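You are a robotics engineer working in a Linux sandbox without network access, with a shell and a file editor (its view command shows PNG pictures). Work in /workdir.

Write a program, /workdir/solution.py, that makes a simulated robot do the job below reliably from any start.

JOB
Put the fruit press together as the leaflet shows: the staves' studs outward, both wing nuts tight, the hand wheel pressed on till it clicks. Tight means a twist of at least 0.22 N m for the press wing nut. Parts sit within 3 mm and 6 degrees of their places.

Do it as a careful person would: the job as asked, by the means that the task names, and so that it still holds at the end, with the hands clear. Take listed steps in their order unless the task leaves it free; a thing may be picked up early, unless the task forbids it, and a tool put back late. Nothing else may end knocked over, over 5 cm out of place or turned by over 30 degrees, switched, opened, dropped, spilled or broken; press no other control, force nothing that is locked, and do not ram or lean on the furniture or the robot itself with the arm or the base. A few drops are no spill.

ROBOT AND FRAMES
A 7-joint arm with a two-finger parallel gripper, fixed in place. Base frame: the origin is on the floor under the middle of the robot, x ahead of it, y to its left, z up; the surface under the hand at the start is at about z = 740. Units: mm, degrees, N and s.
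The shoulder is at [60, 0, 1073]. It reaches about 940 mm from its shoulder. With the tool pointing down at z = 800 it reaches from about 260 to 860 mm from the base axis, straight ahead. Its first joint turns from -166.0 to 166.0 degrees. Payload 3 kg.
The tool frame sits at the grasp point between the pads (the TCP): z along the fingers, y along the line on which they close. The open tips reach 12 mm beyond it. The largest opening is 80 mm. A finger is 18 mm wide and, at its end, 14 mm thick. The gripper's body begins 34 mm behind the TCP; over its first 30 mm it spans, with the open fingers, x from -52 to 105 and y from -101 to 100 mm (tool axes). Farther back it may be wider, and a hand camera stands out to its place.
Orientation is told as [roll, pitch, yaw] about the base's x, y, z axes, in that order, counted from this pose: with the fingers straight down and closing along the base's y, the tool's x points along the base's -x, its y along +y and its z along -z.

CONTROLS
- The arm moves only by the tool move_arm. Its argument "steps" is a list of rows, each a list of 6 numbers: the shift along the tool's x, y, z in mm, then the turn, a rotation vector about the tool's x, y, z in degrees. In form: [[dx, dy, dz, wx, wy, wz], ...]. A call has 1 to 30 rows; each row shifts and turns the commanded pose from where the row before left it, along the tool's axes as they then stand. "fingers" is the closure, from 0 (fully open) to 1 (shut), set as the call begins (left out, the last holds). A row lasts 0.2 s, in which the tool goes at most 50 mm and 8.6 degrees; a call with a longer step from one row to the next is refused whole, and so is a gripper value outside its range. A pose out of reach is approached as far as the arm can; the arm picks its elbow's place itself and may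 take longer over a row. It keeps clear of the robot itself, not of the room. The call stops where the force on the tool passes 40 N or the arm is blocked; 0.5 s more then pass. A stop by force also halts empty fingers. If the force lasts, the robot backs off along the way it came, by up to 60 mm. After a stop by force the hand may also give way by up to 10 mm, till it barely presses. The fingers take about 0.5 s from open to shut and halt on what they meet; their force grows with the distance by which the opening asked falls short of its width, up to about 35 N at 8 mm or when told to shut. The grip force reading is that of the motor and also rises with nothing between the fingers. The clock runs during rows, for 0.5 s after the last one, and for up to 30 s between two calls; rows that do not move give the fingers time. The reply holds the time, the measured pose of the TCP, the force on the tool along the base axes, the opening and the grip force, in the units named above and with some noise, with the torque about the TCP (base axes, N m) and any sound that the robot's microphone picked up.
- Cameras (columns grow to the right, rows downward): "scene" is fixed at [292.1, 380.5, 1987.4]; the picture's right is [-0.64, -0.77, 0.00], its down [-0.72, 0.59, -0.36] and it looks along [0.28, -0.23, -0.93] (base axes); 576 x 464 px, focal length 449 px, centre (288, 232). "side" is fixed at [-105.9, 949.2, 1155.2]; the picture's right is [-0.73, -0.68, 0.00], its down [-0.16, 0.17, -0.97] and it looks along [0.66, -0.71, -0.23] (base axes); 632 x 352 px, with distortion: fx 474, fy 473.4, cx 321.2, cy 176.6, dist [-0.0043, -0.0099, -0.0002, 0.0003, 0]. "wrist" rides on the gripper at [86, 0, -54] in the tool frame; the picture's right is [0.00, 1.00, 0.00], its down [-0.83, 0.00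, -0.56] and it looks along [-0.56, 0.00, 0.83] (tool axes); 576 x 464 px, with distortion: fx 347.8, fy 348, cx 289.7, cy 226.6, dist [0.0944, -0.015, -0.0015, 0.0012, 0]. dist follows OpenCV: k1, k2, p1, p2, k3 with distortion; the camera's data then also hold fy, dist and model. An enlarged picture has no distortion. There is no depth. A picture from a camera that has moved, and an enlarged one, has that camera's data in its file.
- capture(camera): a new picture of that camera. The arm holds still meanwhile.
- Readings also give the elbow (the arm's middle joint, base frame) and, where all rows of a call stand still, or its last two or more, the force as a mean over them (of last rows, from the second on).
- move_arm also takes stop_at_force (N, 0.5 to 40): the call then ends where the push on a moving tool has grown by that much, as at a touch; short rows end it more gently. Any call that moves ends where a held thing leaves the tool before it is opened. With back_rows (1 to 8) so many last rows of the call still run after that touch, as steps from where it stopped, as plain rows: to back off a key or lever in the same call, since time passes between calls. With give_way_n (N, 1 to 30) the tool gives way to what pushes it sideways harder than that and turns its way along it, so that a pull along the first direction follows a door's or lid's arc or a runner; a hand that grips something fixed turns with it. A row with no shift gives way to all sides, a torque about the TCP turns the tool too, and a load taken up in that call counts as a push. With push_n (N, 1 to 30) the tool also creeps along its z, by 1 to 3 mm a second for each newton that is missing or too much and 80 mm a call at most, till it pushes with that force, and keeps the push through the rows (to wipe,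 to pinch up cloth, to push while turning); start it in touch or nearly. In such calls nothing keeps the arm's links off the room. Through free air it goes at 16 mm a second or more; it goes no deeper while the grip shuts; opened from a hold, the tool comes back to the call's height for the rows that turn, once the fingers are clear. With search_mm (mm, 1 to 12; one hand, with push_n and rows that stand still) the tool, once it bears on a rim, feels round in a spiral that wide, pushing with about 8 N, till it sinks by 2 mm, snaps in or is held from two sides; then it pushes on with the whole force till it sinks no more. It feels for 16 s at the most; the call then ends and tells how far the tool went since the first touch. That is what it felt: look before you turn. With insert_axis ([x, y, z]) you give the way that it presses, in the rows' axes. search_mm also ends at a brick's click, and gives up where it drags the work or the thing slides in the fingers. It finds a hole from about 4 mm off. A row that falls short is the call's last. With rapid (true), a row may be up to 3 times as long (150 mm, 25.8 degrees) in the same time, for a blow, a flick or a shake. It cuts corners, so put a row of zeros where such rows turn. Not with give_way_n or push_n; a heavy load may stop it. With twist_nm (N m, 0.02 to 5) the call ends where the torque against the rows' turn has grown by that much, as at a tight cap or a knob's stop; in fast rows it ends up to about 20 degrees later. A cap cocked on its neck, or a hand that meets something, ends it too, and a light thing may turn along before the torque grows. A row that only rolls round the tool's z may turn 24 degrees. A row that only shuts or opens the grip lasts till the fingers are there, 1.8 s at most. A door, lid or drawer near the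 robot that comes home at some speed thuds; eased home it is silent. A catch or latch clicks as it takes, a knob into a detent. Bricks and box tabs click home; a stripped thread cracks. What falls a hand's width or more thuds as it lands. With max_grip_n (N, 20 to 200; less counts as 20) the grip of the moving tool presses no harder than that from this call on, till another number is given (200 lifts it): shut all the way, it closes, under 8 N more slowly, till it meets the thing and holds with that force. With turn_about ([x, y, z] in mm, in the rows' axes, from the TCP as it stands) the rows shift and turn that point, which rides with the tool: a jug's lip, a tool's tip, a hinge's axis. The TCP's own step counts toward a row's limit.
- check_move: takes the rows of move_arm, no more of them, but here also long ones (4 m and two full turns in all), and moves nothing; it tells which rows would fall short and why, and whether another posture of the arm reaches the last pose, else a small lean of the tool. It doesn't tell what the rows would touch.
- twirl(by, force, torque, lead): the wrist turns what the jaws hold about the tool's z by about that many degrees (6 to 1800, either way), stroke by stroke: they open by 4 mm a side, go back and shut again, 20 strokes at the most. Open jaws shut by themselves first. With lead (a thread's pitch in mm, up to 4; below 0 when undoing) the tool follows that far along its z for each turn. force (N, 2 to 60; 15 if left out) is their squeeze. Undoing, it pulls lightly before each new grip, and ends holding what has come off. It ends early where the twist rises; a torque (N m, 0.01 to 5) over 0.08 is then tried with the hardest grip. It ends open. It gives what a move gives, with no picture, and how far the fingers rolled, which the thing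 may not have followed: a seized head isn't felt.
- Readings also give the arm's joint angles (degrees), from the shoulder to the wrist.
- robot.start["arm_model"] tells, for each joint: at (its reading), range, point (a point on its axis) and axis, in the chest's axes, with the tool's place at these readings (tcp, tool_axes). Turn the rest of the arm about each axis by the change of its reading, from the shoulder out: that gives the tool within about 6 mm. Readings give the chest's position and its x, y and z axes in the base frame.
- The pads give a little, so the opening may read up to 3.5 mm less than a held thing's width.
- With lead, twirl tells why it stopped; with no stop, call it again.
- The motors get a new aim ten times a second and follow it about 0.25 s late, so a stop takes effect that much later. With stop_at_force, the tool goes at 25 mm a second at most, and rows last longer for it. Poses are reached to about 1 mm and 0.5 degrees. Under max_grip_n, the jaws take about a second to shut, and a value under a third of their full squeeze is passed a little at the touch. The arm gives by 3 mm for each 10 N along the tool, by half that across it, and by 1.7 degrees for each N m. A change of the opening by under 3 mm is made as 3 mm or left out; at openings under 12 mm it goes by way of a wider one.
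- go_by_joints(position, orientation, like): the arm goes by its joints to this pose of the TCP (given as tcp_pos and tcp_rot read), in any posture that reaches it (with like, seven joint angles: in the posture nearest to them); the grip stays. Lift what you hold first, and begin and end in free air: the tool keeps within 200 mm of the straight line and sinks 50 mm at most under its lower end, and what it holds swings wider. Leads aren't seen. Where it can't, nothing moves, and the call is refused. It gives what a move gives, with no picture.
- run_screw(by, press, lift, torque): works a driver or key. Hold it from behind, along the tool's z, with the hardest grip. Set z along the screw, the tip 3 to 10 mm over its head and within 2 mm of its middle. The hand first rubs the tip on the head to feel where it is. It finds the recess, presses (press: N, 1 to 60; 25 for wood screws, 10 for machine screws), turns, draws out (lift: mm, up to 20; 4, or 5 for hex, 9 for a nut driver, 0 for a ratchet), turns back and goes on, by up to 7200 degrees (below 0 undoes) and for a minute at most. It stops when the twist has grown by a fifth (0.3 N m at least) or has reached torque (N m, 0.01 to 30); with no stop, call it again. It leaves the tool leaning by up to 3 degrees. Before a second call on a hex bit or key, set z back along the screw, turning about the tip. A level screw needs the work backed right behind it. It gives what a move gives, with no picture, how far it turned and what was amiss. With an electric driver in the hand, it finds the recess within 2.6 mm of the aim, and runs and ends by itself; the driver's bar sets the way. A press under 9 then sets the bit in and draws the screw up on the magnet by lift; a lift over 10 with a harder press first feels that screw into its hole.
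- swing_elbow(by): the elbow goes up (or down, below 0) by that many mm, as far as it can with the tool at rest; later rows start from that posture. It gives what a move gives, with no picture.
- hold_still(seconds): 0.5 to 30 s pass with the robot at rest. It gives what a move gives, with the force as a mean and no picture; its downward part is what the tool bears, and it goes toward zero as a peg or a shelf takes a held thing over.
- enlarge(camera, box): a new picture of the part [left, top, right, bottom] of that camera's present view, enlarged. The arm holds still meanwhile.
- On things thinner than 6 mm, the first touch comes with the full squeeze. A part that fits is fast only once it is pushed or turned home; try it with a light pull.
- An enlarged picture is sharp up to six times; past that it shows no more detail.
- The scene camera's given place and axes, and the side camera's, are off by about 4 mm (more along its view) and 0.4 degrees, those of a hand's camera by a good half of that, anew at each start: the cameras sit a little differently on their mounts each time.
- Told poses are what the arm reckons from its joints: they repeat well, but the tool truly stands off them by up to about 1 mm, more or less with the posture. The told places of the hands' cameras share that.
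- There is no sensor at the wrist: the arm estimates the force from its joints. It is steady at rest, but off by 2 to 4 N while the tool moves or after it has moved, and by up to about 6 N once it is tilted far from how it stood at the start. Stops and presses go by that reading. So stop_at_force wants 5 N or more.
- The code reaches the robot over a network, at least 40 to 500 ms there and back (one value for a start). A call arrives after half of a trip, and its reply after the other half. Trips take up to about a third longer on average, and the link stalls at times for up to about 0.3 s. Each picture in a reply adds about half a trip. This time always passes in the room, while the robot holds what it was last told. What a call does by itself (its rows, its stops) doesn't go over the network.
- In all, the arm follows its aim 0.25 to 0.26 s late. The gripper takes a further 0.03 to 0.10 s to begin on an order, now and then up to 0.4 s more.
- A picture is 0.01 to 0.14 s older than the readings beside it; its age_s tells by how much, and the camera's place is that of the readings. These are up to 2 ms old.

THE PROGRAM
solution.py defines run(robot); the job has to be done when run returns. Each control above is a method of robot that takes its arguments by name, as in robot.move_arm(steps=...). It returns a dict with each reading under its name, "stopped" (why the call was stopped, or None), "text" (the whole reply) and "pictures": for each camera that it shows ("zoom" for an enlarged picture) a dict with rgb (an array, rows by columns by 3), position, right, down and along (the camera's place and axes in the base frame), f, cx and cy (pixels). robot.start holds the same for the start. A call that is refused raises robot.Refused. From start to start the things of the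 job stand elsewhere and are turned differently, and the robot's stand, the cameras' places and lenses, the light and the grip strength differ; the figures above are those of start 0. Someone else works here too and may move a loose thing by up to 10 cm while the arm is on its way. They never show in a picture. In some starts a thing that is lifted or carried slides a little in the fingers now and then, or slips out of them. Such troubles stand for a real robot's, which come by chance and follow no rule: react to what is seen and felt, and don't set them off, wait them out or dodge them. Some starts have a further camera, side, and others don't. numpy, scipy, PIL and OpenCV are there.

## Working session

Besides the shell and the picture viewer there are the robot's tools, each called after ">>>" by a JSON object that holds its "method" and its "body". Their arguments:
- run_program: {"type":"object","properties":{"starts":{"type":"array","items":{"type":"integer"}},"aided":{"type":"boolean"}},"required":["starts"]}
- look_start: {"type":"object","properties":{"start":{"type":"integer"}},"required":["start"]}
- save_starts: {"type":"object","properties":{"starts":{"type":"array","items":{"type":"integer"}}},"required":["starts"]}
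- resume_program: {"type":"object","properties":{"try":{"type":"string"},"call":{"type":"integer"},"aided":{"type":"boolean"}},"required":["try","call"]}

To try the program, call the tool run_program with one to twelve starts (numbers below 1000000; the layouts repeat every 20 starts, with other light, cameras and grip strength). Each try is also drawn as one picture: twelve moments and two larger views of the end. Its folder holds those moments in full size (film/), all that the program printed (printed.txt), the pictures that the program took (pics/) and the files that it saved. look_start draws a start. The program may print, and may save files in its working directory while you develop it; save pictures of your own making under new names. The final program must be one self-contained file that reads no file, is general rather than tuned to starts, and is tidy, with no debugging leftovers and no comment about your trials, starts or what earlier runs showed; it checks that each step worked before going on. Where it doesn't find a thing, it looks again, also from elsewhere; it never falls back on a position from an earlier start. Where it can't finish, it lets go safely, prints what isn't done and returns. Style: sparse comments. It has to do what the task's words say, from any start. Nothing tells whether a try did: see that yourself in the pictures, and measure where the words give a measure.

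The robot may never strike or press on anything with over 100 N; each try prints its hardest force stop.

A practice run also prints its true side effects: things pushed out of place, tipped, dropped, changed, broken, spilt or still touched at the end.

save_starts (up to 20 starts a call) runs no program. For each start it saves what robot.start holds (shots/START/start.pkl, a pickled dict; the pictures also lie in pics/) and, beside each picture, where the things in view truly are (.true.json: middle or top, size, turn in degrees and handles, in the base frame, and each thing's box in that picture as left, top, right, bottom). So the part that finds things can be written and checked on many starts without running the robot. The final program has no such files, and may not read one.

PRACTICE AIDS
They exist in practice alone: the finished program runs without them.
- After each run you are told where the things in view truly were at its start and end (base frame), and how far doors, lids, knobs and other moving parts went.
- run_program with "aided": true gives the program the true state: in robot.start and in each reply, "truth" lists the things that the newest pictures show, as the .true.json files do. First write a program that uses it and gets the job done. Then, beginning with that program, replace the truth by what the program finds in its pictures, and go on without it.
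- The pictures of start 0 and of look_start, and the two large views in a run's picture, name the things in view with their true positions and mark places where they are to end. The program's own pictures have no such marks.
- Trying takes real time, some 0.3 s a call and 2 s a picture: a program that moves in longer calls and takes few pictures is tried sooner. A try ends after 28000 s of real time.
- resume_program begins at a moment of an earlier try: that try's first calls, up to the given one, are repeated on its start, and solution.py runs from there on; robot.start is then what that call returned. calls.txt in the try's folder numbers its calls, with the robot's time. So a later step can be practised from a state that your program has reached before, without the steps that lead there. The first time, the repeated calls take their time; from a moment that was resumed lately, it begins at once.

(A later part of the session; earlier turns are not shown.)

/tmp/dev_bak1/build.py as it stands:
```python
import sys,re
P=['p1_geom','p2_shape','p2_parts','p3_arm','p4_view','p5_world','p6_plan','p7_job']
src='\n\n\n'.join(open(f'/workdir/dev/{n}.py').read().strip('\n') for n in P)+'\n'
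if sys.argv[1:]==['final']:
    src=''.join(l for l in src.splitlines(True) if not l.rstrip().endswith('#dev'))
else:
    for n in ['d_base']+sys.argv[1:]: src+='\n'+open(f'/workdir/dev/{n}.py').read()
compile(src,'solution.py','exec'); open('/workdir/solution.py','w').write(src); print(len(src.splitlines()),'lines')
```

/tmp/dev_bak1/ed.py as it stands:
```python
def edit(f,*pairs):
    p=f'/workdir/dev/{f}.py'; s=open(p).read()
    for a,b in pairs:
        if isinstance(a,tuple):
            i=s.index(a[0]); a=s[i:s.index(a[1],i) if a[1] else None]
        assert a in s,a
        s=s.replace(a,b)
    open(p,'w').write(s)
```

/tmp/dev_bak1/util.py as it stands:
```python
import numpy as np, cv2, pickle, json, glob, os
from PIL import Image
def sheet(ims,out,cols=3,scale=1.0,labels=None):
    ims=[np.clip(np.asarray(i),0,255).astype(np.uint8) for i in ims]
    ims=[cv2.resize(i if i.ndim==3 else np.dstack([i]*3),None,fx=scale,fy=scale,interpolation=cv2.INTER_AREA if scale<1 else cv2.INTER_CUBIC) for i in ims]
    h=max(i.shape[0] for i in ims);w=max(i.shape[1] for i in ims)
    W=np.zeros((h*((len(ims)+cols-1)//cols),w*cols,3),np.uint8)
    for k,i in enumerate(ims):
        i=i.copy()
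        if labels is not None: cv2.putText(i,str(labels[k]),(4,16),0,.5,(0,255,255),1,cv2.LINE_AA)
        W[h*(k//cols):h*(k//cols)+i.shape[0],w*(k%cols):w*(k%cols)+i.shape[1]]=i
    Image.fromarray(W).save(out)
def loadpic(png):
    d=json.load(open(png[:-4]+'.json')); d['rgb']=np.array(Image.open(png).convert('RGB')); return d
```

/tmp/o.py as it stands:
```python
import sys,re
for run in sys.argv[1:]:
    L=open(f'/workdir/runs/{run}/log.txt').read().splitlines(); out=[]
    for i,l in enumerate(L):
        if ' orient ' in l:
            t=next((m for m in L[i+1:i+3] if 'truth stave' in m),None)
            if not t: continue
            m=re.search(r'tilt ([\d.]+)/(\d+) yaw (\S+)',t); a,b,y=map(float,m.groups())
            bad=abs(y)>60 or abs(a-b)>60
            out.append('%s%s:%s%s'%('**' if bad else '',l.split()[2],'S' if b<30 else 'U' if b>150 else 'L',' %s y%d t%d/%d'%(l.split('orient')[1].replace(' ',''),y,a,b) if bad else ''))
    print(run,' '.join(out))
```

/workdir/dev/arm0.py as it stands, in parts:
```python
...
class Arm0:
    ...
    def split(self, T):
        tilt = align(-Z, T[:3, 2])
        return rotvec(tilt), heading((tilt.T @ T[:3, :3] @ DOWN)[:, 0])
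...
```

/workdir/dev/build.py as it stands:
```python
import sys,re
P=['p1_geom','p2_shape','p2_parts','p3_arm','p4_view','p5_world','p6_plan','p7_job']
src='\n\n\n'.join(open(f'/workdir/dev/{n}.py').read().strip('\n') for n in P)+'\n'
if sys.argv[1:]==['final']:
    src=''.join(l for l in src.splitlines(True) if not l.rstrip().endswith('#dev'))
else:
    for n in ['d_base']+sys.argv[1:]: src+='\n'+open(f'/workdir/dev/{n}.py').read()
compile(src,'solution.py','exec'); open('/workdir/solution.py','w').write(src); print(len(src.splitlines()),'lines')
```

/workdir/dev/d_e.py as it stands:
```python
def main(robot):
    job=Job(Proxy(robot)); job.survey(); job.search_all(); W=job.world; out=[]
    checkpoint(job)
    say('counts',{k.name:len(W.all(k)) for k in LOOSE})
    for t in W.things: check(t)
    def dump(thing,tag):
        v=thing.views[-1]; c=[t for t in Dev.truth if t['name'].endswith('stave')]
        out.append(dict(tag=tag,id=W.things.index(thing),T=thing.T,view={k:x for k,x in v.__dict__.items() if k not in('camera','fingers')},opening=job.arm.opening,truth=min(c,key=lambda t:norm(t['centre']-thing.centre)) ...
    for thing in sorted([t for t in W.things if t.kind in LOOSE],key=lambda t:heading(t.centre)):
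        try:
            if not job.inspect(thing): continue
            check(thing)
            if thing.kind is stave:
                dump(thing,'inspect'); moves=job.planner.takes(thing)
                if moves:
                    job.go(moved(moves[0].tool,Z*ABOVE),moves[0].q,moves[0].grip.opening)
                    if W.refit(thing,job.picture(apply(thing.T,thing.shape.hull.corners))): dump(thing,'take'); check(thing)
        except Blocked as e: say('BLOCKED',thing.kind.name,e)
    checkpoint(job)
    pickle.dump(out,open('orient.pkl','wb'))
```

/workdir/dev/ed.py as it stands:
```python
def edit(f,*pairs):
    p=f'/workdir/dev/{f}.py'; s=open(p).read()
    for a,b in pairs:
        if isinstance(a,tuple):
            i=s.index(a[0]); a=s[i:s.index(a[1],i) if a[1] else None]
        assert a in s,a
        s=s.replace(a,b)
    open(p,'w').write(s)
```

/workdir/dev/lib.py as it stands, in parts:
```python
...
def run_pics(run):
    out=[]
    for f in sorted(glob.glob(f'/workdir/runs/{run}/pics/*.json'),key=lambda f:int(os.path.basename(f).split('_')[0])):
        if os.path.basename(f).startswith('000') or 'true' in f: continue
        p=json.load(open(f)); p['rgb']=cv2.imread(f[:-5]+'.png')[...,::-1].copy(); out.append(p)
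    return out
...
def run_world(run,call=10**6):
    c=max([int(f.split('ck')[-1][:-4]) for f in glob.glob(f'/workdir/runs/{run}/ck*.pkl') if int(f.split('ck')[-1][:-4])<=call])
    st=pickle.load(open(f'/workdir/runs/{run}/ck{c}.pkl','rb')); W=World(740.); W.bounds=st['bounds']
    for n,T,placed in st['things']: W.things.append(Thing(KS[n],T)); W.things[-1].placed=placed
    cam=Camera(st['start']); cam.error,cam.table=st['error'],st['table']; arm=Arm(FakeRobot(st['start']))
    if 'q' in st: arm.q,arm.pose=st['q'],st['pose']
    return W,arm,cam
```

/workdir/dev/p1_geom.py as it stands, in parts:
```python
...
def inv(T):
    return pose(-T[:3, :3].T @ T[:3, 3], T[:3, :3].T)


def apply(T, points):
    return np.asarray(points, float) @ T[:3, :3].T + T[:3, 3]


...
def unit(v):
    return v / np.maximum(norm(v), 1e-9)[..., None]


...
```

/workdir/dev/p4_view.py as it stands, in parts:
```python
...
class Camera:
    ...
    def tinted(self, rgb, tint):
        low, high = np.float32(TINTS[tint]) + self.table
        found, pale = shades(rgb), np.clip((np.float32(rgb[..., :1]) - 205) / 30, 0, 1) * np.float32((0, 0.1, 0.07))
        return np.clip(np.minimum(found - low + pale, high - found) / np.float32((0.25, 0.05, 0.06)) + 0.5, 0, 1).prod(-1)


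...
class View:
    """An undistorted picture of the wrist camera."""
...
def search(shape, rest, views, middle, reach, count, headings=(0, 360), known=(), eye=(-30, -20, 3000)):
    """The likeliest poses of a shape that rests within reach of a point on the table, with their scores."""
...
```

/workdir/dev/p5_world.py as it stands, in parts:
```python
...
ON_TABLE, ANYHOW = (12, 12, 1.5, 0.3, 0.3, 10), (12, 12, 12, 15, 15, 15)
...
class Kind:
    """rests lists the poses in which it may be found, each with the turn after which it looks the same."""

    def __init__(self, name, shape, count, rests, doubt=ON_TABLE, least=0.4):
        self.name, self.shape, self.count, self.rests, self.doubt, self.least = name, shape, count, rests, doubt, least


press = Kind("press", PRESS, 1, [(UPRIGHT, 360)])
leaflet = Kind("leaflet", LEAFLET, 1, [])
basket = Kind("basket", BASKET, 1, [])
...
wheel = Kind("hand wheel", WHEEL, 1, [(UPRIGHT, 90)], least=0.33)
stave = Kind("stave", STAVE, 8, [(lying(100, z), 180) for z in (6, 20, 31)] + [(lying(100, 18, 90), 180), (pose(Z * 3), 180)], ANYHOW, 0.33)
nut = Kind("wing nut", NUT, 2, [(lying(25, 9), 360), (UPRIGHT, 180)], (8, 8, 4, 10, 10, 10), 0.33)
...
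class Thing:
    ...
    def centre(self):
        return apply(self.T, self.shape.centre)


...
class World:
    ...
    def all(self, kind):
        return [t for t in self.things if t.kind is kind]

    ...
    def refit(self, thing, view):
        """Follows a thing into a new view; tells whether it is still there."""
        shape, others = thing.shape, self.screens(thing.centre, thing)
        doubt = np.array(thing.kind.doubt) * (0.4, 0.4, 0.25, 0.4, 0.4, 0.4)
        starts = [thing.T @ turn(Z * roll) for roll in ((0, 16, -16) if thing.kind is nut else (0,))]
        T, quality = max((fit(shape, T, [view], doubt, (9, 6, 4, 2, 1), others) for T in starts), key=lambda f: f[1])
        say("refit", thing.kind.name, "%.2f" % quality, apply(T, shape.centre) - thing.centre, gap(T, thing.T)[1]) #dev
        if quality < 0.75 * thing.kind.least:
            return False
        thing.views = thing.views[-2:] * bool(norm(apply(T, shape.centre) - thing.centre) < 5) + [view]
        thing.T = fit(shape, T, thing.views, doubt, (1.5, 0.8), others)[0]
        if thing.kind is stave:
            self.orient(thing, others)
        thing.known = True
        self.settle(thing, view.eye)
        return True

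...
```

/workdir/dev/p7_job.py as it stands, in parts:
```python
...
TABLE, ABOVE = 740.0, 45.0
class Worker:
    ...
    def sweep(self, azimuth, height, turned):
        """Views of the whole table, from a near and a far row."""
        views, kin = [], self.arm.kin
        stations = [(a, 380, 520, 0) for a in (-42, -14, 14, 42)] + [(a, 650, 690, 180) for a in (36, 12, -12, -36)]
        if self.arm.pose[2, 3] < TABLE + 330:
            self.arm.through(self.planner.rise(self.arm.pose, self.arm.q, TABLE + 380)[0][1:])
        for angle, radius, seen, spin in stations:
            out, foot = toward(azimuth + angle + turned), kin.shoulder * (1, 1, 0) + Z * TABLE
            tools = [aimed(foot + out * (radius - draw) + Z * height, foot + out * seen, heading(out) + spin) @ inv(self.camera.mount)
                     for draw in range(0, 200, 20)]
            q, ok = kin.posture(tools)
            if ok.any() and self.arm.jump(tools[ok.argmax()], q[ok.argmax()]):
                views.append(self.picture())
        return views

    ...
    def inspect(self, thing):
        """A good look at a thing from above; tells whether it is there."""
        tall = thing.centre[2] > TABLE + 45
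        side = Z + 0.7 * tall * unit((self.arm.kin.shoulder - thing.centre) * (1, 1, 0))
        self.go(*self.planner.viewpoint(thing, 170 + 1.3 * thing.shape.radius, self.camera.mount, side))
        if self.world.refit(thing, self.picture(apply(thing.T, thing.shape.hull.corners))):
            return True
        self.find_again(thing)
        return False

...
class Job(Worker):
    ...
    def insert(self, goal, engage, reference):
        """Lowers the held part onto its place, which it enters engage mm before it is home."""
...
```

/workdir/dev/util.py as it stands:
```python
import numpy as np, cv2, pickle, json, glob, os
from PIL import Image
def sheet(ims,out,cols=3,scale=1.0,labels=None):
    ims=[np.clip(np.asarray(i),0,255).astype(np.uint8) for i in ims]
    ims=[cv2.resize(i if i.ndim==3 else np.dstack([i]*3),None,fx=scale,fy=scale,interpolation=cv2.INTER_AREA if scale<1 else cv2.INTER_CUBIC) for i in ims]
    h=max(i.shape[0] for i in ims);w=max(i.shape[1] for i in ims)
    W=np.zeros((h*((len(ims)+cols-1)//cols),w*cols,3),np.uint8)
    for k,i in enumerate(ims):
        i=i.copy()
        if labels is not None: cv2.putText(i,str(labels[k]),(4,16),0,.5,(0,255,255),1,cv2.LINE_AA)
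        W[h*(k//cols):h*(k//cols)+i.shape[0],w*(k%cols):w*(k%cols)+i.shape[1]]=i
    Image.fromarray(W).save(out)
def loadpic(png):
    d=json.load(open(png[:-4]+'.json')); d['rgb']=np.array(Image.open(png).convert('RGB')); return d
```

```bash
cd /workdir; cat > /tmp/e.py <<'E'
import sys; sys.path.insert(0,'/workdir/dev')
from ed import edit
edit('p5_world',
('''    """rests lists the poses in which it may be found, each with the turn after which it looks the same."""

    def __init__(self, name, shape, count, rests, doubt=ON_TABLE, least=0.4):
        self.name, self.shape, self.count, self.rests, self.doubt, self.least = name, shape, count, rests, doubt, least
''','''    """rests lists the poses in which it may be found, each with the turn after which it looks the same.

    least and near are the matches that count as a find from afar and from close by."""

    def __init__(self, name, shape, count, rests, doubt=ON_TABLE, least=0.4, near=0.3):
        self.name, self.shape, self.count, self.rests = name, shape, count, rests
        self.doubt, self.least, self.near = doubt, least, near
'''),
('ANYHOW, 0.33)','ANYHOW, 0.33, 0.42)'),
('if quality < 0.75 * thing.kind.least:','if quality < thing.kind.near:'))
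edit('p7_job',
('''"""Views of the whole table, from a near and a far row."""''','''"""Views of the whole table, from a near, a far and an outward row."""'''),
('''for a in (36, 12, -12, -36)]
''','''for a in (36, 12, -12, -36)]
        stations += [(a, 620, 960, 180) for a in (-24, 0, 24)]
'''),
('''        tall = thing.centre[2] > TABLE + 45
        side = Z + 0.7 * tall * unit((self.arm.kin.shoulder - thing.centre) * (1, 1, 0))
''','''        side = unit((self.arm.kin.shoulder - thing.centre) * (1, 1, 0))
        if thing.kind is stave:
            side = thing.T[:3, 1] * np.sign(side @ thing.T[:3, 1])
        side = Z + 0.7 * side * (thing.centre[2] > TABLE + 45)
'''))
E
python3 /tmp/e.py; sed -i 's/for thing in sorted(\[t for t in W.things if t.kind in LOOSE\]/for thing in sorted([t for t in W.things if t.kind in LOOSE]/; s/if moves:$/if moves and thing.centre[2]>747.5:/' dev/d_e.py; python3 dev/build.py d_e
```

```text
1690 lines
```

>>> {"method": "run_program", "body": {"starts": [0,8,9,10,11,13,14,16,18,19,6,12], "aided": true}}

```text
start 0: the program ran to its end; ended at 137 s after 72 calls; force stops 0; side effects: none; picture: runs/026_start0/film.png
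truly, at the start (base frame, mm): stave ring middle [495.0, -81.0, 751.0], turned 162.0 degrees; basket stave middle [549.0, 504.0, 750.0], turned 173.0 degrees; basket stave middle [685.0, 609.0, 746.0], turned -154.0 degrees; basket stave middle [585.0, 426.0, 770.0], turned 102.0 degrees; basket stave middle [527.0, 342.0, 749.0], turned -59.0 degrees; basket stave middle [679.0, 274.0, 798.0], turned 30.0 degrees; basket stave middle [824.0, 187.0, 750.0], turned -58.0 degrees; basket stave middle [504.0, 122.0, 746.0], turned 173.0 degrees; basket stave middle [428.0, 316.0, 746.0], turned -25.0 degrees; basket hoop middle [774.0, -138.0, 749.0], turned 165.0 degrees; press yoke middle [812.0, 383.0, 789.0], turned -91.0 degrees; post sleeve middle [715.0, 435.0, 810.0], turned -90.0 degrees; post sleeve middle [715.0, 335.0, 810.0], turned -90.0 degrees; press wing nut middle [572.0, -377.0, 749.0], turned 149.0 degrees; press wing nut middle [537.0, -300.0, 749.0], turned 32.0 degrees; hand wheel middle [805.0, -337.0, 755.0], turned 32.0 degrees
truly, at the end (base frame, mm): stave ring middle [495.0, -81.0, 751.0], turned 162.0 degrees; basket stave middle [549.0, 504.0, 750.0], turned 173.0 degrees; basket stave middle [685.0, 609.0, 746.0], turned -154.0 degrees; basket stave middle [585.0, 426.0, 770.0], turned 102.0 degrees; basket stave middle [527.0, 342.0, 749.0], turned -59.0 degrees; basket stave middle [679.0, 274.0, 798.0], turned 30.0 degrees; basket stave middle [824.0, 187.0, 750.0], turned -58.0 degrees; basket stave middle [504.0, 122.0, 746.0], turned 173.0 degrees; basket stave middle [428.0, 316.0, 746.0], turned -25.0 degrees; basket hoop middle [774.0, -138.0, 749.0], turned 165.0 degrees; press yoke middle [812.0, 383.0, 789.0], turned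 -91.0 degrees; post sleeve middle [715.0, 435.0, 810.0], turned -90.0 degrees; post sleeve middle [715.0, 335.0, 810.0], turned -90.0 degrees; press wing nut middle [572.0, -377.0, 749.0], turned 149.0 degrees; press wing nut middle [537.0, -300.0, 749.0], turned 32.0 degrees; hand wheel middle [805.0, -337.0, 755.0], turned 32.0 degrees

start 8: the program ran to its end; ended at 134 s after 73 calls; force stops 0; side effects: none; picture: runs/026_start8/film.png
truly, at the start (base frame, mm): stave ring middle [557.0, -235.0, 751.0], turned 60.0 degrees; basket stave middle [462.0, 253.0, 749.0], turned -63.0 degrees; basket stave middle [771.0, 209.0, 746.0], turned -175.0 degrees; basket stave middle [528.0, 107.0, 746.0], turned -29.0 degrees; basket stave middle [602.0, 278.0, 775.0], turned -104.0 degrees; basket stave middle [742.0, 373.0, 759.0], turned -25.0 degrees; basket stave middle [726.0, 388.0, 747.0], turned -97.0 degrees; basket stave middle [839.0, 225.0, 746.0], turned 91.0 degrees; basket stave middle [586.0, 356.0, 798.0], turned 78.0 degrees; basket hoop middle [782.0, -244.0, 749.0], turned 97.0 degrees; press yoke middle [956.0, 121.0, 789.0], turned -173.0 degrees; post sleeve middle [667.0, 360.0, 810.0], turned -94.0 degrees; post sleeve middle [660.0, 260.0, 810.0], turned -94.0 degrees; press wing nut middle [825.0, -399.0, 749.0], turned -69.0 degrees; press wing nut middle [752.0, -373.0, 749.0], turned 67.0 degrees; hand wheel middle [571.0, -412.0, 755.0], turned -120.0 degrees
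truly, at the end (base frame, mm): stave ring middle [557.0, -235.0, 751.0], turned 60.0 degrees; basket stave middle [389.0, 295.0, 746.0], turned -73.0 degrees; basket stave middle [771.0, 209.0, 746.0], turned -175.0 degrees; basket stave middle [528.0, 107.0, 746.0], turned -29.0 degrees; basket stave middle [602.0, 278.0, 775.0], turned -104.0 degrees; basket stave middle [742.0, 373.0, 759.0], turned -25.0 degrees; basket stave middle [726.0, 388.0, 747.0], turned -97.0 degrees; basket stave middle [839.0, 225.0, 746.0], turned 91.0 degrees; basket stave middle [586.0, 356.0, 798.0], turned 78.0 degrees; basket hoop middle [782.0, -244.0, 749.0], turned 97.0 degrees; press yoke middle [956.0, 121.0, 789.0], turned -173.0 degrees; post sleeve middle [667.0, 360.0, 810.0], turned -94.0 degrees; post sleeve middle [660.0, 260.0, 810.0], turned -94.0 degrees; press wing nut middle [825.0, -399.0, 749.0], turned -69.0 degrees; press wing nut middle [752.0, -373.0, 749.0], turned 67.0 degrees; hand wheel middle [571.0, -412.0, 755.0], turned -120.0 degrees

start 9: the program ran to its end; ended at 240 s after 119 calls; force stops 0; side effects: none; picture: runs/026_start9/film.png
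truly, at the start (base frame, mm): stave ring middle [506.0, 92.0, 751.0], turned 95.0 degrees; basket stave middle [552.0, 469.0, 755.0], turned -4.0 degrees; basket stave middle [727.0, 309.0, 748.0], turned 96.0 degrees; basket stave middle [449.0, 234.0, 746.0], turned 180.0 degrees; basket stave middle [552.0, 412.0, 765.0], turned -19.0 degrees; basket stave middle [385.0, 466.0, 746.0], turned -28.0 degrees; basket stave middle [534.0, 305.0, 747.0], turned 50.0 degrees; basket stave middle [688.0, 609.0, 746.0], turned -73.0 degrees; basket stave middle [874.0, 222.0, 746.0], turned 102.0 degrees; basket hoop middle [780.0, -122.0, 749.0], turned -1.0 degrees; press yoke middle [825.0, 420.0, 789.0], turned -90.0 degrees; post sleeve middle [715.0, 485.0, 810.0], turned -90.0 degrees; post sleeve middle [715.0, 385.0, 810.0], turned -90.0 degrees; press wing nut middle [627.0, -223.0, 749.0], turned 179.0 degrees; press wing nut middle [644.0, -294.0, 749.0], turned -52.0 degrees; hand wheel middle [590.0, -77.0, 755.0], turned -134.0 degrees
truly, at the end (base frame, mm): stave ring middle [506.0, 92.0, 751.0], turned 95.0 degrees; basket stave middle [552.0, 469.0, 755.0], turned -4.0 degrees; basket stave middle [727.0, 309.0, 748.0], turned 96.0 degrees; basket stave middle [449.0, 234.0, 746.0], turned 180.0 degrees; basket stave middle [552.0, 412.0, 765.0], turned -19.0 degrees; basket stave middle [385.0, 466.0, 746.0], turned -28.0 degrees; basket stave middle [534.0, 305.0, 747.0], turned 50.0 degrees; basket stave middle [688.0, 609.0, 746.0], turned -73.0 degrees; basket stave middle [874.0, 222.0, 746.0], turned 102.0 degrees; basket hoop middle [780.0, -122.0, 749.0], turned -1.0 degrees; press yoke middle [825.0, 420.0, 789.0], turned -90.0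 degrees; post sleeve middle [715.0, 485.0, 810.0], turned -90.0 degrees; post sleeve middle [715.0, 385.0, 810.0], turned -90.0 degrees; press wing nut middle [627.0, -223.0, 749.0], turned 179.0 degrees; press wing nut middle [644.0, -294.0, 749.0], turned -52.0 degrees; hand wheel middle [590.0, -77.0, 755.0], turned -134.0 degrees

start 10: the program ran to its end; ended at 101 s after 59 calls; force stops 0; side effects: none; picture: runs/026_start10/film.png
truly, at the start (base frame, mm): stave ring middle [625.0, -71.0, 751.0], turned -3.0 degrees; basket stave middle [534.0, 391.0, 752.0], turned 161.0 degrees; basket stave middle [706.0, 371.0, 753.0], turned -48.0 degrees; basket stave middle [477.0, 235.0, 746.0], turned 95.0 degrees; basket stave middle [585.0, 695.0, 746.0], turned -135.0 degrees; basket stave middle [432.0, 568.0, 746.0], turned 167.0 degrees; basket stave middle [674.0, 653.0, 790.0], turned -141.0 degrees; basket stave middle [424.0, 325.0, 746.0], turned 174.0 degrees; basket stave middle [456.0, 159.0, 746.0], turned -93.0 degrees; basket hoop middle [837.0, -92.0, 749.0], turned 0.0 degrees; press yoke middle [825.0, 497.0, 789.0], turned -90.0 degrees; post sleeve middle [715.0, 535.0, 810.0], turned -90.0 degrees; post sleeve middle [715.0, 435.0, 810.0], turned -90.0 degrees; press wing nut middle [438.0, -13.0, 749.0], turned 53.0 degrees; press wing nut middle [399.0, 92.0, 749.0], turned 31.0 degrees; hand wheel middle [768.0, -283.0, 755.0], turned 136.0 degrees
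truly, at the end (base frame, mm): stave ring middle [625.0, -71.0, 751.0], turned -3.0 degrees; basket stave middle [534.0, 391.0, 752.0], turned 161.0 degrees; basket stave middle [706.0, 371.0, 753.0], turned -48.0 degrees; basket stave middle [477.0, 235.0, 746.0], turned 95.0 degrees; basket stave middle [585.0, 695.0, 746.0], turned -135.0 degrees; basket stave middle [432.0, 568.0, 746.0], turned 167.0 degrees; basket stave middle [674.0, 653.0, 790.0], turned -141.0 degrees; basket stave middle [424.0, 325.0, 746.0], turned 174.0 degrees; basket stave middle [456.0, 159.0, 746.0], turned -93.0 degrees; basket hoop middle [837.0, -92.0, 749.0], turned 0.0 degrees; press yoke middle [825.0, 497.0, 789.0], turned -90.0 degrees; post sleeve middle [715.0, 535.0, 810.0], turned -90.0 degrees; post sleeve middle [715.0, 435.0, 810.0], turned -90.0 degrees; press wing nut middle [438.0, -13.0, 749.0], turned 53.0 degrees; press wing nut middle [399.0, 92.0, 749.0], turned 31.0 degrees; hand wheel middle [768.0, -283.0, 755.0], turned 136.0 degrees

start 11: the program ran to its end; ended at 134 s after 67 calls; force stops 0; side effects: none; picture: runs/026_start11/film.png
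truly, at the start (base frame, mm): stave ring middle [547.0, -272.0, 751.0], turned -80.0 degrees; basket stave middle [650.0, 208.0, 759.0], turned -85.0 degrees; basket stave middle [836.0, 252.0, 746.0], turned -7.0 degrees; basket stave middle [686.0, 558.0, 746.0], turned 90.0 degrees; basket stave middle [821.0, 132.0, 746.0], turned -157.0 degrees; basket stave middle [500.0, 293.0, 758.0], turned 125.0 degrees; basket stave middle [474.0, 356.0, 746.0], turned 75.0 degrees; basket stave middle [707.0, 430.0, 753.0], turned -36.0 degrees; basket stave middle [565.0, -14.0, 751.0], turned -61.0 degrees; basket hoop middle [778.0, -200.0, 749.0], turned 4.0 degrees; press yoke middle [811.0, 445.0, 789.0], turned -90.0 degrees; post sleeve middle [715.0, 385.0, 810.0], turned -90.0 degrees; post sleeve middle [715.0, 285.0, 810.0], turned -90.0 degrees; press wing nut middle [594.0, -422.0, 749.0], turned -4.0 degrees; press wing nut middle [498.0, -93.0, 749.0], turned -89.0 degrees; hand wheel middle [767.0, -389.0, 755.0], turned 139.0 degrees
truly, at the end (base frame, mm): stave ring middle [547.0, -272.0, 751.0], turned -80.0 degrees; basket stave middle [650.0, 208.0, 759.0], turned -85.0 degrees; basket stave middle [836.0, 252.0, 746.0], turned -7.0 degrees; basket stave middle [686.0, 558.0, 746.0], turned 90.0 degrees; basket stave middle [821.0, 132.0, 746.0], turned -157.0 degrees; basket stave middle [500.0, 293.0, 758.0], turned 125.0 degrees; basket stave middle [474.0, 356.0, 746.0], turned 75.0 degrees; basket stave middle [707.0, 430.0, 753.0], turned -36.0 degrees; basket stave middle [565.0, -14.0, 751.0], turned -61.0 degrees; basket hoop middle [778.0, -200.0, 749.0], turned 4.0 degrees; press yoke middle [811.0, 445.0, 789.0], turned -90.0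 degrees; post sleeve middle [715.0, 385.0, 810.0], turned -90.0 degrees; post sleeve middle [715.0, 285.0, 810.0], turned -90.0 degrees; press wing nut middle [594.0, -422.0, 749.0], turned -4.0 degrees; press wing nut middle [498.0, -93.0, 749.0], turned -89.0 degrees; hand wheel middle [767.0, -389.0, 755.0], turned 139.0 degrees

start 13: the program ran to its end; ended at 125 s after 71 calls; force stops 0; side effects: none; picture: runs/026_start13/film.png
truly, at the start (base frame, mm): stave ring middle [258.0, -378.0, 751.0], turned 48.0 degrees; basket stave middle [684.0, -77.0, 750.0], turned 153.0 degrees; basket stave middle [626.0, -107.0, 751.0], turned 11.0 degrees; basket stave middle [449.0, -198.0, 746.0], turned -162.0 degrees; basket stave middle [800.0, -244.0, 753.0], turned -66.0 degrees; basket stave middle [641.0, -290.0, 754.0], turned 52.0 degrees; basket stave middle [934.0, -110.0, 746.0], turned -24.0 degrees; basket stave middle [748.0, -516.0, 746.0], turned -165.0 degrees; basket stave middle [642.0, -563.0, 746.0], turned -12.0 degrees; basket hoop middle [480.0, -638.0, 749.0], turned -149.0 degrees; press yoke middle [845.0, -322.0, 789.0], turned -135.0 degrees; post sleeve middle [813.0, -198.0, 810.0], turned -135.0 degrees; post sleeve middle [742.0, -269.0, 810.0], turned -135.0 degrees; press wing nut middle [113.0, -518.0, 749.0], turned -41.0 degrees; press wing nut middle [160.0, -751.0, 749.0], turned -8.0 degrees; hand wheel middle [249.0, -639.0, 755.0], turned -123.0 degrees
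truly, at the end (base frame, mm): stave ring middle [258.0, -378.0, 751.0], turned 48.0 degrees; basket stave middle [684.0, -77.0, 750.0], turned 153.0 degrees; basket stave middle [626.0, -107.0, 751.0], turned 11.0 degrees; basket stave middle [449.0, -198.0, 746.0], turned -162.0 degrees; basket stave middle [800.0, -244.0, 753.0], turned -66.0 degrees; basket stave middle [641.0, -290.0, 754.0], turned 52.0 degrees; basket stave middle [934.0, -110.0, 746.0], turned -24.0 degrees; basket stave middle [748.0, -516.0, 746.0], turned -165.0 degrees; basket stave middle [642.0, -563.0, 746.0], turned -12.0 degrees; basket hoop middle [480.0, -638.0, 749.0], turned -149.0 degrees; press yoke middle [845.0, -322.0, 789.0], turned -135.0 degrees; post sleeve middle [813.0, -198.0, 810.0], turned -135.0 degrees; post sleeve middle [742.0, -269.0, 810.0], turned -135.0 degrees; press wing nut middle [113.0, -518.0, 749.0], turned -41.0 degrees; press wing nut middle [160.0, -751.0, 749.0], turned -8.0 degrees; hand wheel middle [249.0, -639.0, 755.0], turned -123.0 degrees

start 14: the program ran to its end; ended at 130 s after 62 calls; force stops 0; side effects: none; picture: runs/026_start14/film.png
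truly, at the start (base frame, mm): stave ring middle [376.0, -140.0, 751.0], turned -18.0 degrees; basket stave middle [432.0, 309.0, 746.0], turned 57.0 degrees; basket stave middle [681.0, 278.0, 766.0], turned -21.0 degrees; basket stave middle [473.0, 452.0, 746.0], turned -66.0 degrees; basket stave middle [532.0, -20.0, 746.0], turned 4.0 degrees; basket stave middle [816.0, 437.0, 746.0], turned 31.0 degrees; basket stave middle [610.0, 439.0, 799.0], turned 0.0 degrees; basket stave middle [441.0, 73.0, 746.0], turned -14.0 degrees; basket stave middle [530.0, 110.0, 746.0], turned 151.0 degrees; basket hoop middle [768.0, -144.0, 749.0], turned 149.0 degrees; press yoke middle [896.0, 170.0, 789.0], turned -105.0 degrees; post sleeve middle [715.0, 435.0, 810.0], turned -90.0 degrees; post sleeve middle [715.0, 335.0, 810.0], turned -90.0 degrees; press wing nut middle [620.0, -156.0, 749.0], turned -116.0 degrees; press wing nut middle [467.0, -286.0, 749.0], turned 5.0 degrees; hand wheel middle [702.0, -383.0, 755.0], turned 86.0 degrees
truly, at the end (base frame, mm): stave ring middle [376.0, -140.0, 751.0], turned -18.0 degrees; basket stave middle [432.0, 309.0, 746.0], turned 57.0 degrees; basket stave middle [681.0, 278.0, 766.0], turned -21.0 degrees; basket stave middle [473.0, 452.0, 746.0], turned -66.0 degrees; basket stave middle [532.0, -20.0, 746.0], turned 4.0 degrees; basket stave middle [816.0, 437.0, 746.0], turned 31.0 degrees; basket stave middle [610.0, 439.0, 799.0], turned 0.0 degrees; basket stave middle [441.0, 73.0, 746.0], turned -14.0 degrees; basket stave middle [530.0, 110.0, 746.0], turned 151.0 degrees; basket hoop middle [768.0, -144.0, 749.0], turned 149.0 degrees; press yoke middle [896.0, 170.0, 789.0], turned -105.0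 degrees; post sleeve middle [715.0, 435.0, 810.0], turned -90.0 degrees; post sleeve middle [715.0, 335.0, 810.0], turned -90.0 degrees; press wing nut middle [620.0, -156.0, 749.0], turned -116.0 degrees; press wing nut middle [467.0, -286.0, 749.0], turned 5.0 degrees; hand wheel middle [702.0, -383.0, 755.0], turned 86.0 degrees

start 16: the program ran to its end; ended at 127 s after 61 calls; force stops 0; side effects: none; picture: runs/026_start16/film.png
truly, at the start (base frame, mm): stave ring middle [472.0, -19.0, 751.0], turned -56.0 degrees; basket stave middle [453.0, 340.0, 746.0], turned -94.0 degrees; basket stave middle [520.0, 268.0, 747.0], turned 155.0 degrees; basket stave middle [857.0, 42.0, 746.0], turned 135.0 degrees; basket stave middle [549.0, 119.0, 790.0], turned 25.0 degrees; basket stave middle [558.0, 269.0, 765.0], turned -29.0 degrees; basket stave middle [681.0, 453.0, 746.0], turned 110.0 degrees; basket stave middle [383.0, 144.0, 746.0], turned -176.0 degrees; basket stave middle [832.0, 123.0, 746.0], turned -13.0 degrees; basket hoop middle [721.0, -249.0, 749.0], turned 174.0 degrees; press yoke middle [817.0, 292.0, 789.0], turned -90.0 degrees; post sleeve middle [715.0, 335.0, 810.0], turned -90.0 degrees; post sleeve middle [715.0, 235.0, 810.0], turned -90.0 degrees; press wing nut middle [755.0, -537.0, 749.0], turned 45.0 degrees; press wing nut middle [588.0, -218.0, 749.0], turned -166.0 degrees; hand wheel middle [760.0, -421.0, 755.0], turned -78.0 degrees
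truly, at the end (base frame, mm): stave ring middle [472.0, -19.0, 751.0], turned -56.0 degrees; basket stave middle [453.0, 340.0, 746.0], turned -94.0 degrees; basket stave middle [520.0, 268.0, 747.0], turned 155.0 degrees; basket stave middle [857.0, 42.0, 746.0], turned 135.0 degrees; basket stave middle [549.0, 119.0, 790.0], turned 25.0 degrees; basket stave middle [558.0, 269.0, 765.0], turned -29.0 degrees; basket stave middle [681.0, 453.0, 746.0], turned 110.0 degrees; basket stave middle [383.0, 144.0, 746.0], turned -176.0 degrees; basket stave middle [832.0, 123.0, 746.0], turned -13.0 degrees; basket hoop middle [721.0, -249.0, 749.0], turned 174.0 degrees; press yoke middle [817.0, 292.0, 789.0], turned -90.0 degrees; post sleeve middle [715.0, 335.0, 810.0], turned -90.0 degrees; post sleeve middle [715.0, 235.0, 810.0], turned -90.0 degrees; press wing nut middle [755.0, -537.0, 749.0], turned 45.0 degrees; press wing nut middle [588.0, -218.0, 749.0], turned -166.0 degrees; hand wheel middle [760.0, -421.0, 755.0], turned -78.0 degrees

start 18: the program ran to its end; ended at 112 s after 63 calls; force stops 0; side effects: none; picture: runs/026_start18/film.png
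truly, at the start (base frame, mm): stave ring middle [478.0, -342.0, 751.0], turned -4.0 degrees; basket stave middle [706.0, 102.0, 752.0], turned -106.0 degrees; basket stave middle [755.0, 256.0, 751.0], turned -19.0 degrees; basket stave middle [620.0, 60.0, 746.0], turned 99.0 degrees; basket stave middle [466.0, -85.0, 746.0], turned 159.0 degrees; basket stave middle [567.0, -45.0, 751.0], turned -122.0 degrees; basket stave middle [930.0, 19.0, 746.0], turned -94.0 degrees; basket stave middle [499.0, 206.0, 746.0], turned 9.0 degrees; basket stave middle [437.0, 128.0, 746.0], turned -2.0 degrees; basket hoop middle [746.0, -333.0, 749.0], turned -78.0 degrees; press yoke middle [825.0, 170.0, 789.0], turned -90.0 degrees; post sleeve middle [698.0, 278.0, 810.0], turned -90.0 degrees; post sleeve middle [698.0, 178.0, 810.0], turned -90.0 degrees; press wing nut middle [784.0, -461.0, 749.0], turned 15.0 degrees; press wing nut middle [482.0, -569.0, 749.0], turned -73.0 degrees; hand wheel middle [724.0, -566.0, 755.0], turned 153.0 degrees
truly, at the end (base frame, mm): stave ring middle [478.0, -342.0, 751.0], turned -4.0 degrees; basket stave middle [706.0, 102.0, 752.0], turned -106.0 degrees; basket stave middle [755.0, 256.0, 751.0], turned -19.0 degrees; basket stave middle [620.0, 60.0, 746.0], turned 99.0 degrees; basket stave middle [466.0, -85.0, 746.0], turned 159.0 degrees; basket stave middle [567.0, -45.0, 751.0], turned -122.0 degrees; basket stave middle [930.0, 19.0, 746.0], turned -94.0 degrees; basket stave middle [499.0, 206.0, 746.0], turned 9.0 degrees; basket stave middle [437.0, 128.0, 746.0], turned -2.0 degrees; basket hoop middle [746.0, -333.0, 749.0], turned -78.0 degrees; press yoke middle [825.0, 170.0, 789.0], turned -90.0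 degrees; post sleeve middle [698.0, 278.0, 810.0], turned -90.0 degrees; post sleeve middle [698.0, 178.0, 810.0], turned -90.0 degrees; press wing nut middle [784.0, -461.0, 749.0], turned 15.0 degrees; press wing nut middle [482.0, -569.0, 749.0], turned -73.0 degrees; hand wheel middle [724.0, -566.0, 755.0], turned 153.0 degrees

start 19: the program ran to its end; ended at 207 s after 108 calls; force stops 0; side effects: none; picture: runs/026_start19/film.png
truly, at the start (base frame, mm): stave ring middle [456.0, 44.0, 751.0], turned 55.0 degrees; basket stave middle [546.0, 355.0, 749.0], turned 50.0 degrees; basket stave middle [500.0, 289.0, 746.0], turned 86.0 degrees; basket stave middle [584.0, 688.0, 746.0], turned -104.0 degrees; basket stave middle [547.0, 209.0, 746.0], turned 150.0 degrees; basket stave middle [678.0, 354.0, 748.0], turned 90.0 degrees; basket stave middle [623.0, 488.0, 798.0], turned -103.0 degrees; basket stave middle [894.0, 253.0, 746.0], turned 4.0 degrees; basket stave middle [525.0, 559.0, 751.0], turned 90.0 degrees; basket hoop middle [711.0, -53.0, 749.0], turned 4.0 degrees; press yoke middle [825.0, 470.0, 789.0], turned -90.0 degrees; post sleeve middle [715.0, 535.0, 810.0], turned -90.0 degrees; post sleeve middle [715.0, 435.0, 810.0], turned -90.0 degrees; press wing nut middle [845.0, -92.0, 749.0], turned -74.0 degrees; press wing nut middle [398.0, -197.0, 749.0], turned 116.0 degrees; hand wheel middle [687.0, -308.0, 755.0], turned 77.0 degrees
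truly, at the end (base frame, mm): stave ring middle [456.0, 44.0, 751.0], turned 55.0 degrees; basket stave middle [546.0, 355.0, 749.0], turned 50.0 degrees; basket stave middle [500.0, 289.0, 746.0], turned 86.0 degrees; basket stave middle [584.0, 688.0, 746.0], turned -104.0 degrees; basket stave middle [547.0, 209.0, 746.0], turned 150.0 degrees; basket stave middle [678.0, 354.0, 748.0], turned 90.0 degrees; basket stave middle [623.0, 488.0, 798.0], turned -103.0 degrees; basket stave middle [894.0, 253.0, 746.0], turned 4.0 degrees; basket stave middle [525.0, 559.0, 751.0], turned 90.0 degrees; basket hoop middle [711.0, -53.0, 749.0], turned 4.0 degrees; press yoke middle [825.0, 470.0, 789.0], turned -90.0 degrees; post sleeve middle [715.0, 535.0, 810.0], turned -90.0 degrees; post sleeve middle [715.0, 435.0, 810.0], turned -90.0 degrees; press wing nut middle [845.0, -92.0, 749.0], turned -74.0 degrees; press wing nut middle [398.0, -197.0, 749.0], turned 116.0 degrees; hand wheel middle [687.0, -308.0, 755.0], turned 77.0 degrees

start 6: the program ran to its end; ended at 144 s after 73 calls; force stops 0; side effects: none; picture: runs/026_start6/film.png
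truly, at the start (base frame, mm): stave ring middle [439.0, 84.0, 751.0], turned -142.0 degrees; basket stave middle [545.0, 486.0, 752.0], turned -21.0 degrees; basket stave middle [611.0, 302.0, 798.0], turned -65.0 degrees; basket stave middle [821.0, 176.0, 746.0], turned -168.0 degrees; basket stave middle [487.0, 275.0, 746.0], turned -109.0 degrees; basket stave middle [711.0, 479.0, 754.0], turned 135.0 degrees; basket stave middle [887.0, 114.0, 746.0], turned -14.0 degrees; basket stave middle [810.0, 101.0, 751.0], turned -138.0 degrees; basket stave middle [731.0, 283.0, 750.0], turned 129.0 degrees; basket hoop middle [726.0, -136.0, 749.0], turned -83.0 degrees; press yoke middle [825.0, 370.0, 789.0], turned -90.0 degrees; post sleeve middle [715.0, 435.0, 810.0], turned -90.0 degrees; post sleeve middle [715.0, 335.0, 810.0], turned -90.0 degrees; press wing nut middle [442.0, -178.0, 749.0], turned 2.0 degrees; press wing nut middle [573.0, -141.0, 749.0], turned -88.0 degrees; hand wheel middle [722.0, -317.0, 755.0], turned 124.0 degrees
truly, at the end (base frame, mm): stave ring middle [439.0, 84.0, 751.0], turned -142.0 degrees; basket stave middle [545.0, 486.0, 752.0], turned -21.0 degrees; basket stave middle [611.0, 302.0, 798.0], turned -65.0 degrees; basket stave middle [821.0, 176.0, 746.0], turned -168.0 degrees; basket stave middle [487.0, 275.0, 746.0], turned -109.0 degrees; basket stave middle [711.0, 479.0, 754.0], turned 135.0 degrees; basket stave middle [887.0, 114.0, 746.0], turned -14.0 degrees; basket stave middle [810.0, 101.0, 751.0], turned -138.0 degrees; basket stave middle [731.0, 283.0, 750.0], turned 129.0 degrees; basket hoop middle [726.0, -136.0, 749.0], turned -83.0 degrees; press yoke middle [825.0, 370.0, 789.0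], turned -90.0 degrees; post sleeve middle [715.0, 435.0, 810.0], turned -90.0 degrees; post sleeve middle [715.0, 335.0, 810.0], turned -90.0 degrees; press wing nut middle [442.0, -178.0, 749.0], turned 2.0 degrees; press wing nut middle [573.0, -141.0, 749.0], turned -88.0 degrees; hand wheel middle [722.0, -317.0, 755.0], turned 124.0 degrees

start 12: the program ran to its end; ended at 135 s after 71 calls; force stops 0; side effects: none; picture: runs/026_start12/film.png
truly, at the start (base frame, mm): stave ring middle [464.0, 6.0, 751.0], turned -121.0 degrees; basket stave middle [553.0, 533.0, 754.0], turned -170.0 degrees; basket stave middle [528.0, 452.0, 749.0], turned -124.0 degrees; basket stave middle [515.0, 158.0, 746.0], turned -75.0 degrees; basket stave middle [429.0, 258.0, 746.0], turned 75.0 degrees; basket stave middle [510.0, 328.0, 747.0], turned 45.0 degrees; basket stave middle [508.0, 642.0, 746.0], turned -67.0 degrees; basket stave middle [579.0, 260.0, 750.0], turned 175.0 degrees; basket stave middle [824.0, 106.0, 750.0], turned -103.0 degrees; basket hoop middle [797.0, -126.0, 749.0], turned -4.0 degrees; press yoke middle [821.0, 444.0, 789.0], turned -89.0 degrees; post sleeve middle [715.0, 485.0, 810.0], turned -90.0 degrees; post sleeve middle [715.0, 385.0, 810.0], turned -90.0 degrees; press wing nut middle [429.0, -133.0, 749.0], turned 118.0 degrees; press wing nut middle [475.0, -200.0, 749.0], turned -65.0 degrees; hand wheel middle [641.0, -218.0, 755.0], turned 1.0 degrees
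truly, at the end (base frame, mm): stave ring middle [464.0, 6.0, 751.0], turned -121.0 degrees; basket stave middle [553.0, 533.0, 754.0], turned -170.0 degrees; basket stave middle [528.0, 452.0, 749.0], turned -124.0 degrees; basket stave middle [515.0, 158.0, 746.0], turned -75.0 degrees; basket stave middle [429.0, 258.0, 746.0], turned 75.0 degrees; basket stave middle [510.0, 328.0, 747.0], turned 45.0 degrees; basket stave middle [508.0, 642.0, 746.0], turned -67.0 degrees; basket stave middle [579.0, 260.0, 750.0], turned 175.0 degrees; basket stave middle [824.0, 106.0, 750.0], turned -103.0 degrees; basket hoop middle [797.0, -126.0, 749.0], turned -4.0 degrees; press yoke middle [821.0, 444.0, 789.0], turned -89.0 degrees; post sleeve middle [715.0, 485.0, 810.0], turned -90.0 degrees; post sleeve middle [715.0, 385.0, 810.0], turned -90.0 degrees; press wing nut middle [429.0, -133.0, 749.0], turned 118.0 degrees; press wing nut middle [475.0, -200.0, 749.0], turned -65.0 degrees; hand wheel middle [641.0, -218.0, 755.0], turned 1.0 degrees
```

```bash
cd /workdir; cat > dev/sv.py <<'E'
import sys,re; sys.path.insert(0,'/workdir/dev')
from lib import *
for run in sys.argv[1:]:
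    L=open(f'/workdir/runs/{run}/log.txt').read().splitlines(); out=[]
    W,A,cam=run_world(run,60); b=W.all(press)[0].T
    sv=next(l for l in L if ' survey ' in l); qs=eval(sv[sv.index('['):])
    print(run,'basket',[(apply(inv(b),t.T[:3,3])[:2].round()) for t in W.all(basket)],[q for n,q in qs if n=='basket'],'staves',[q for n,q in qs if n=='stave'],'n',len(qs))
    for i,l in enumerate(L):
        if ' refit ' in l:
            t=next((m for m in L[i+1:i+3] if ' truth ' in m),None)
            q=float(re.search(r' (\d\.\d\d) \[',l).group(1))
            if not t: out.append(l.split()[2]+':'+l.split()[4]+' q%.2f none'%q); continue
            e=np.array(re.search(r'\[(.*?)\]',t).group(1).split(),float)
            if np.abs(e).max()>3.2 or q<0.45: out.append('%s:%s q%.2f %s'%(l.split()[2],l.split()[4],q,e))
        if re.search('BLOCKED|LOST|EXC|TEXT',l): out.append(' '.join(l.split()[2:])[:90])
    if out: print('     ',' | '.join(out))
E
python3 dev/sv.py 026_start{0,8,9,10,11,13,14,16,18,19,6,12}; python3 /tmp/o.py 026_start{0,8,9,10,11,13,14,16,18,19,6,12} | grep -o "026_start[0-9]*\|\*\*[^ ]* [^ ]* [^ ]* [^ ]*" | tr '\n' ' '
```

```text
026_start0 basket [array([325., 438.])] [0.15] staves [0.63, 0.62, 0.62, 0.61, 0.61, 0.61, 0.58, 0.56] n 20
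026_start8 basket [array([324., 421.])] [0.29] staves [0.71, 0.7, 0.69, 0.67, 0.64, 0.6, 0.59, 0.6] n 20
      p30:stave q0.01 none
026_start9 basket [array([202.,  26.])] [0.13] staves [0.67, 0.66, 0.64, 0.63, 0.62, 0.61, 0.69, 0.41] n 20
      p20:stave q0.27 none | p20 LOST stave [913.5 492. 758.4]
026_start10 basket [] [] staves [0.73, 0.67, 0.67, 0.65, 0.64, 0.61, 0.6, 0.58] n 19
026_start11 basket [array([324., 439.])] [0.23] staves [0.7, 0.68, 0.66, 0.65, 0.64, 0.61, 0.57, 0.46] n 20
026_start13 basket [array([322., 446.])] [0.2] staves [0.66, 0.64, 0.63, 0.62, 0.61, 0.58, 0.58, 0.58] n 20
026_start14 basket [array([333., 307.])] [0.15] staves [0.69, 0.66, 0.66, 0.66, 0.65, 0.61, 0.58, 0.5] n 20
026_start16 basket [array([325., 421.])] [0.31] staves [0.73, 0.72, 0.67, 0.61, 0.61, 0.6, 0.58, 0.58] n 20
026_start18 basket [array([325., 438.])] [0.32] staves [0.74, 0.67, 0.66, 0.66, 0.65, 0.64, 0.63, 0.62] n 20
      p27:sleeve q0.37 [ 0.1 -0.7 -0.1]
026_start0 026_start8 026_start9 026_start10 026_start11 **p26:L [124.236.336.343.7]1.0 y-114 t91/90 026_start13 026_start14 026_start16 026_start18 **p18:L [37.975.231.879.6]0.00 y179 t81/98 **p19:L [84.438.281.437.4]0.00 y179 t81/98 026_start19 026_start6 026_start12 Traceback (most recent call last):
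  File "/workdir/dev/sv.py", line 5, in <module>
    W,A,cam=run_world(run,60); b=W.all(press)[0].T
            ~~~~~~~~~^^^^^^^^
  File "/workdir/dev/lib.py", line 42, in run_world
    c=max([int(f.split('ck')[-1][:-4]) for f in glob.glob(f'/workdir/runs/{run}/ck*.pkl') if int(f.split('ck')[-1][:-4])<=call])
ValueError: max() iterable argument is empty
```

```bash
cd /workdir; sed -i 's/run_world(run,60)/run_world(run)/' dev/sv.py; python3 dev/sv.py 026_start{19,6,12}; cat > /tmp/t.py <<'E'
import sys; sys.path.insert(0,'/workdir/dev')
from lib import *
ims=[]
for s in (9,10,14,0):
    run=f'026_start{s}'; W,A,cam=run_world(run); P=run_pics(run)
    for i in (8,9,10):
        v=View(cam,80,P[i]); ims+=[v.rgb]
    ims+=[cam.tinted(v.rgb,'wicker')*255]
    ims+=[loadpic(f'/workdir/runs/{run}/pics/000_scene.png')['rgb']]
sheet([cv2.resize(np.float32(i),(576,464)) for i in ims],'/tmp/a.png',5,0.47)
E
python3 /tmp/t.py
```

```text
026_start19 basket [array([202., 140.])] [0.12] staves [0.7, 0.66, 0.66, 0.63, 0.63, 0.62, 0.59] n 18
      p50:stave q0.42 none
026_start6 basket [array([210.,  52.])] [0.15] staves [0.65, 0.63, 0.63, 0.6, 0.58, 0.41, 0.4, 0.4] n 20
      p20:stave q0.25 none | p20 LOST stave [910.3 440. 766.3] | p25:stave q0.22 none | p25 LOST stave [923.6 459.2 758.2] | p28:stave q0.20 none | p28 LOST stave [920.6 487.9 762.9]
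026_start12 basket [] [] staves [0.67, 0.67, 0.66, 0.65, 0.65, 0.62, 0.59, 0.58] n 19
```

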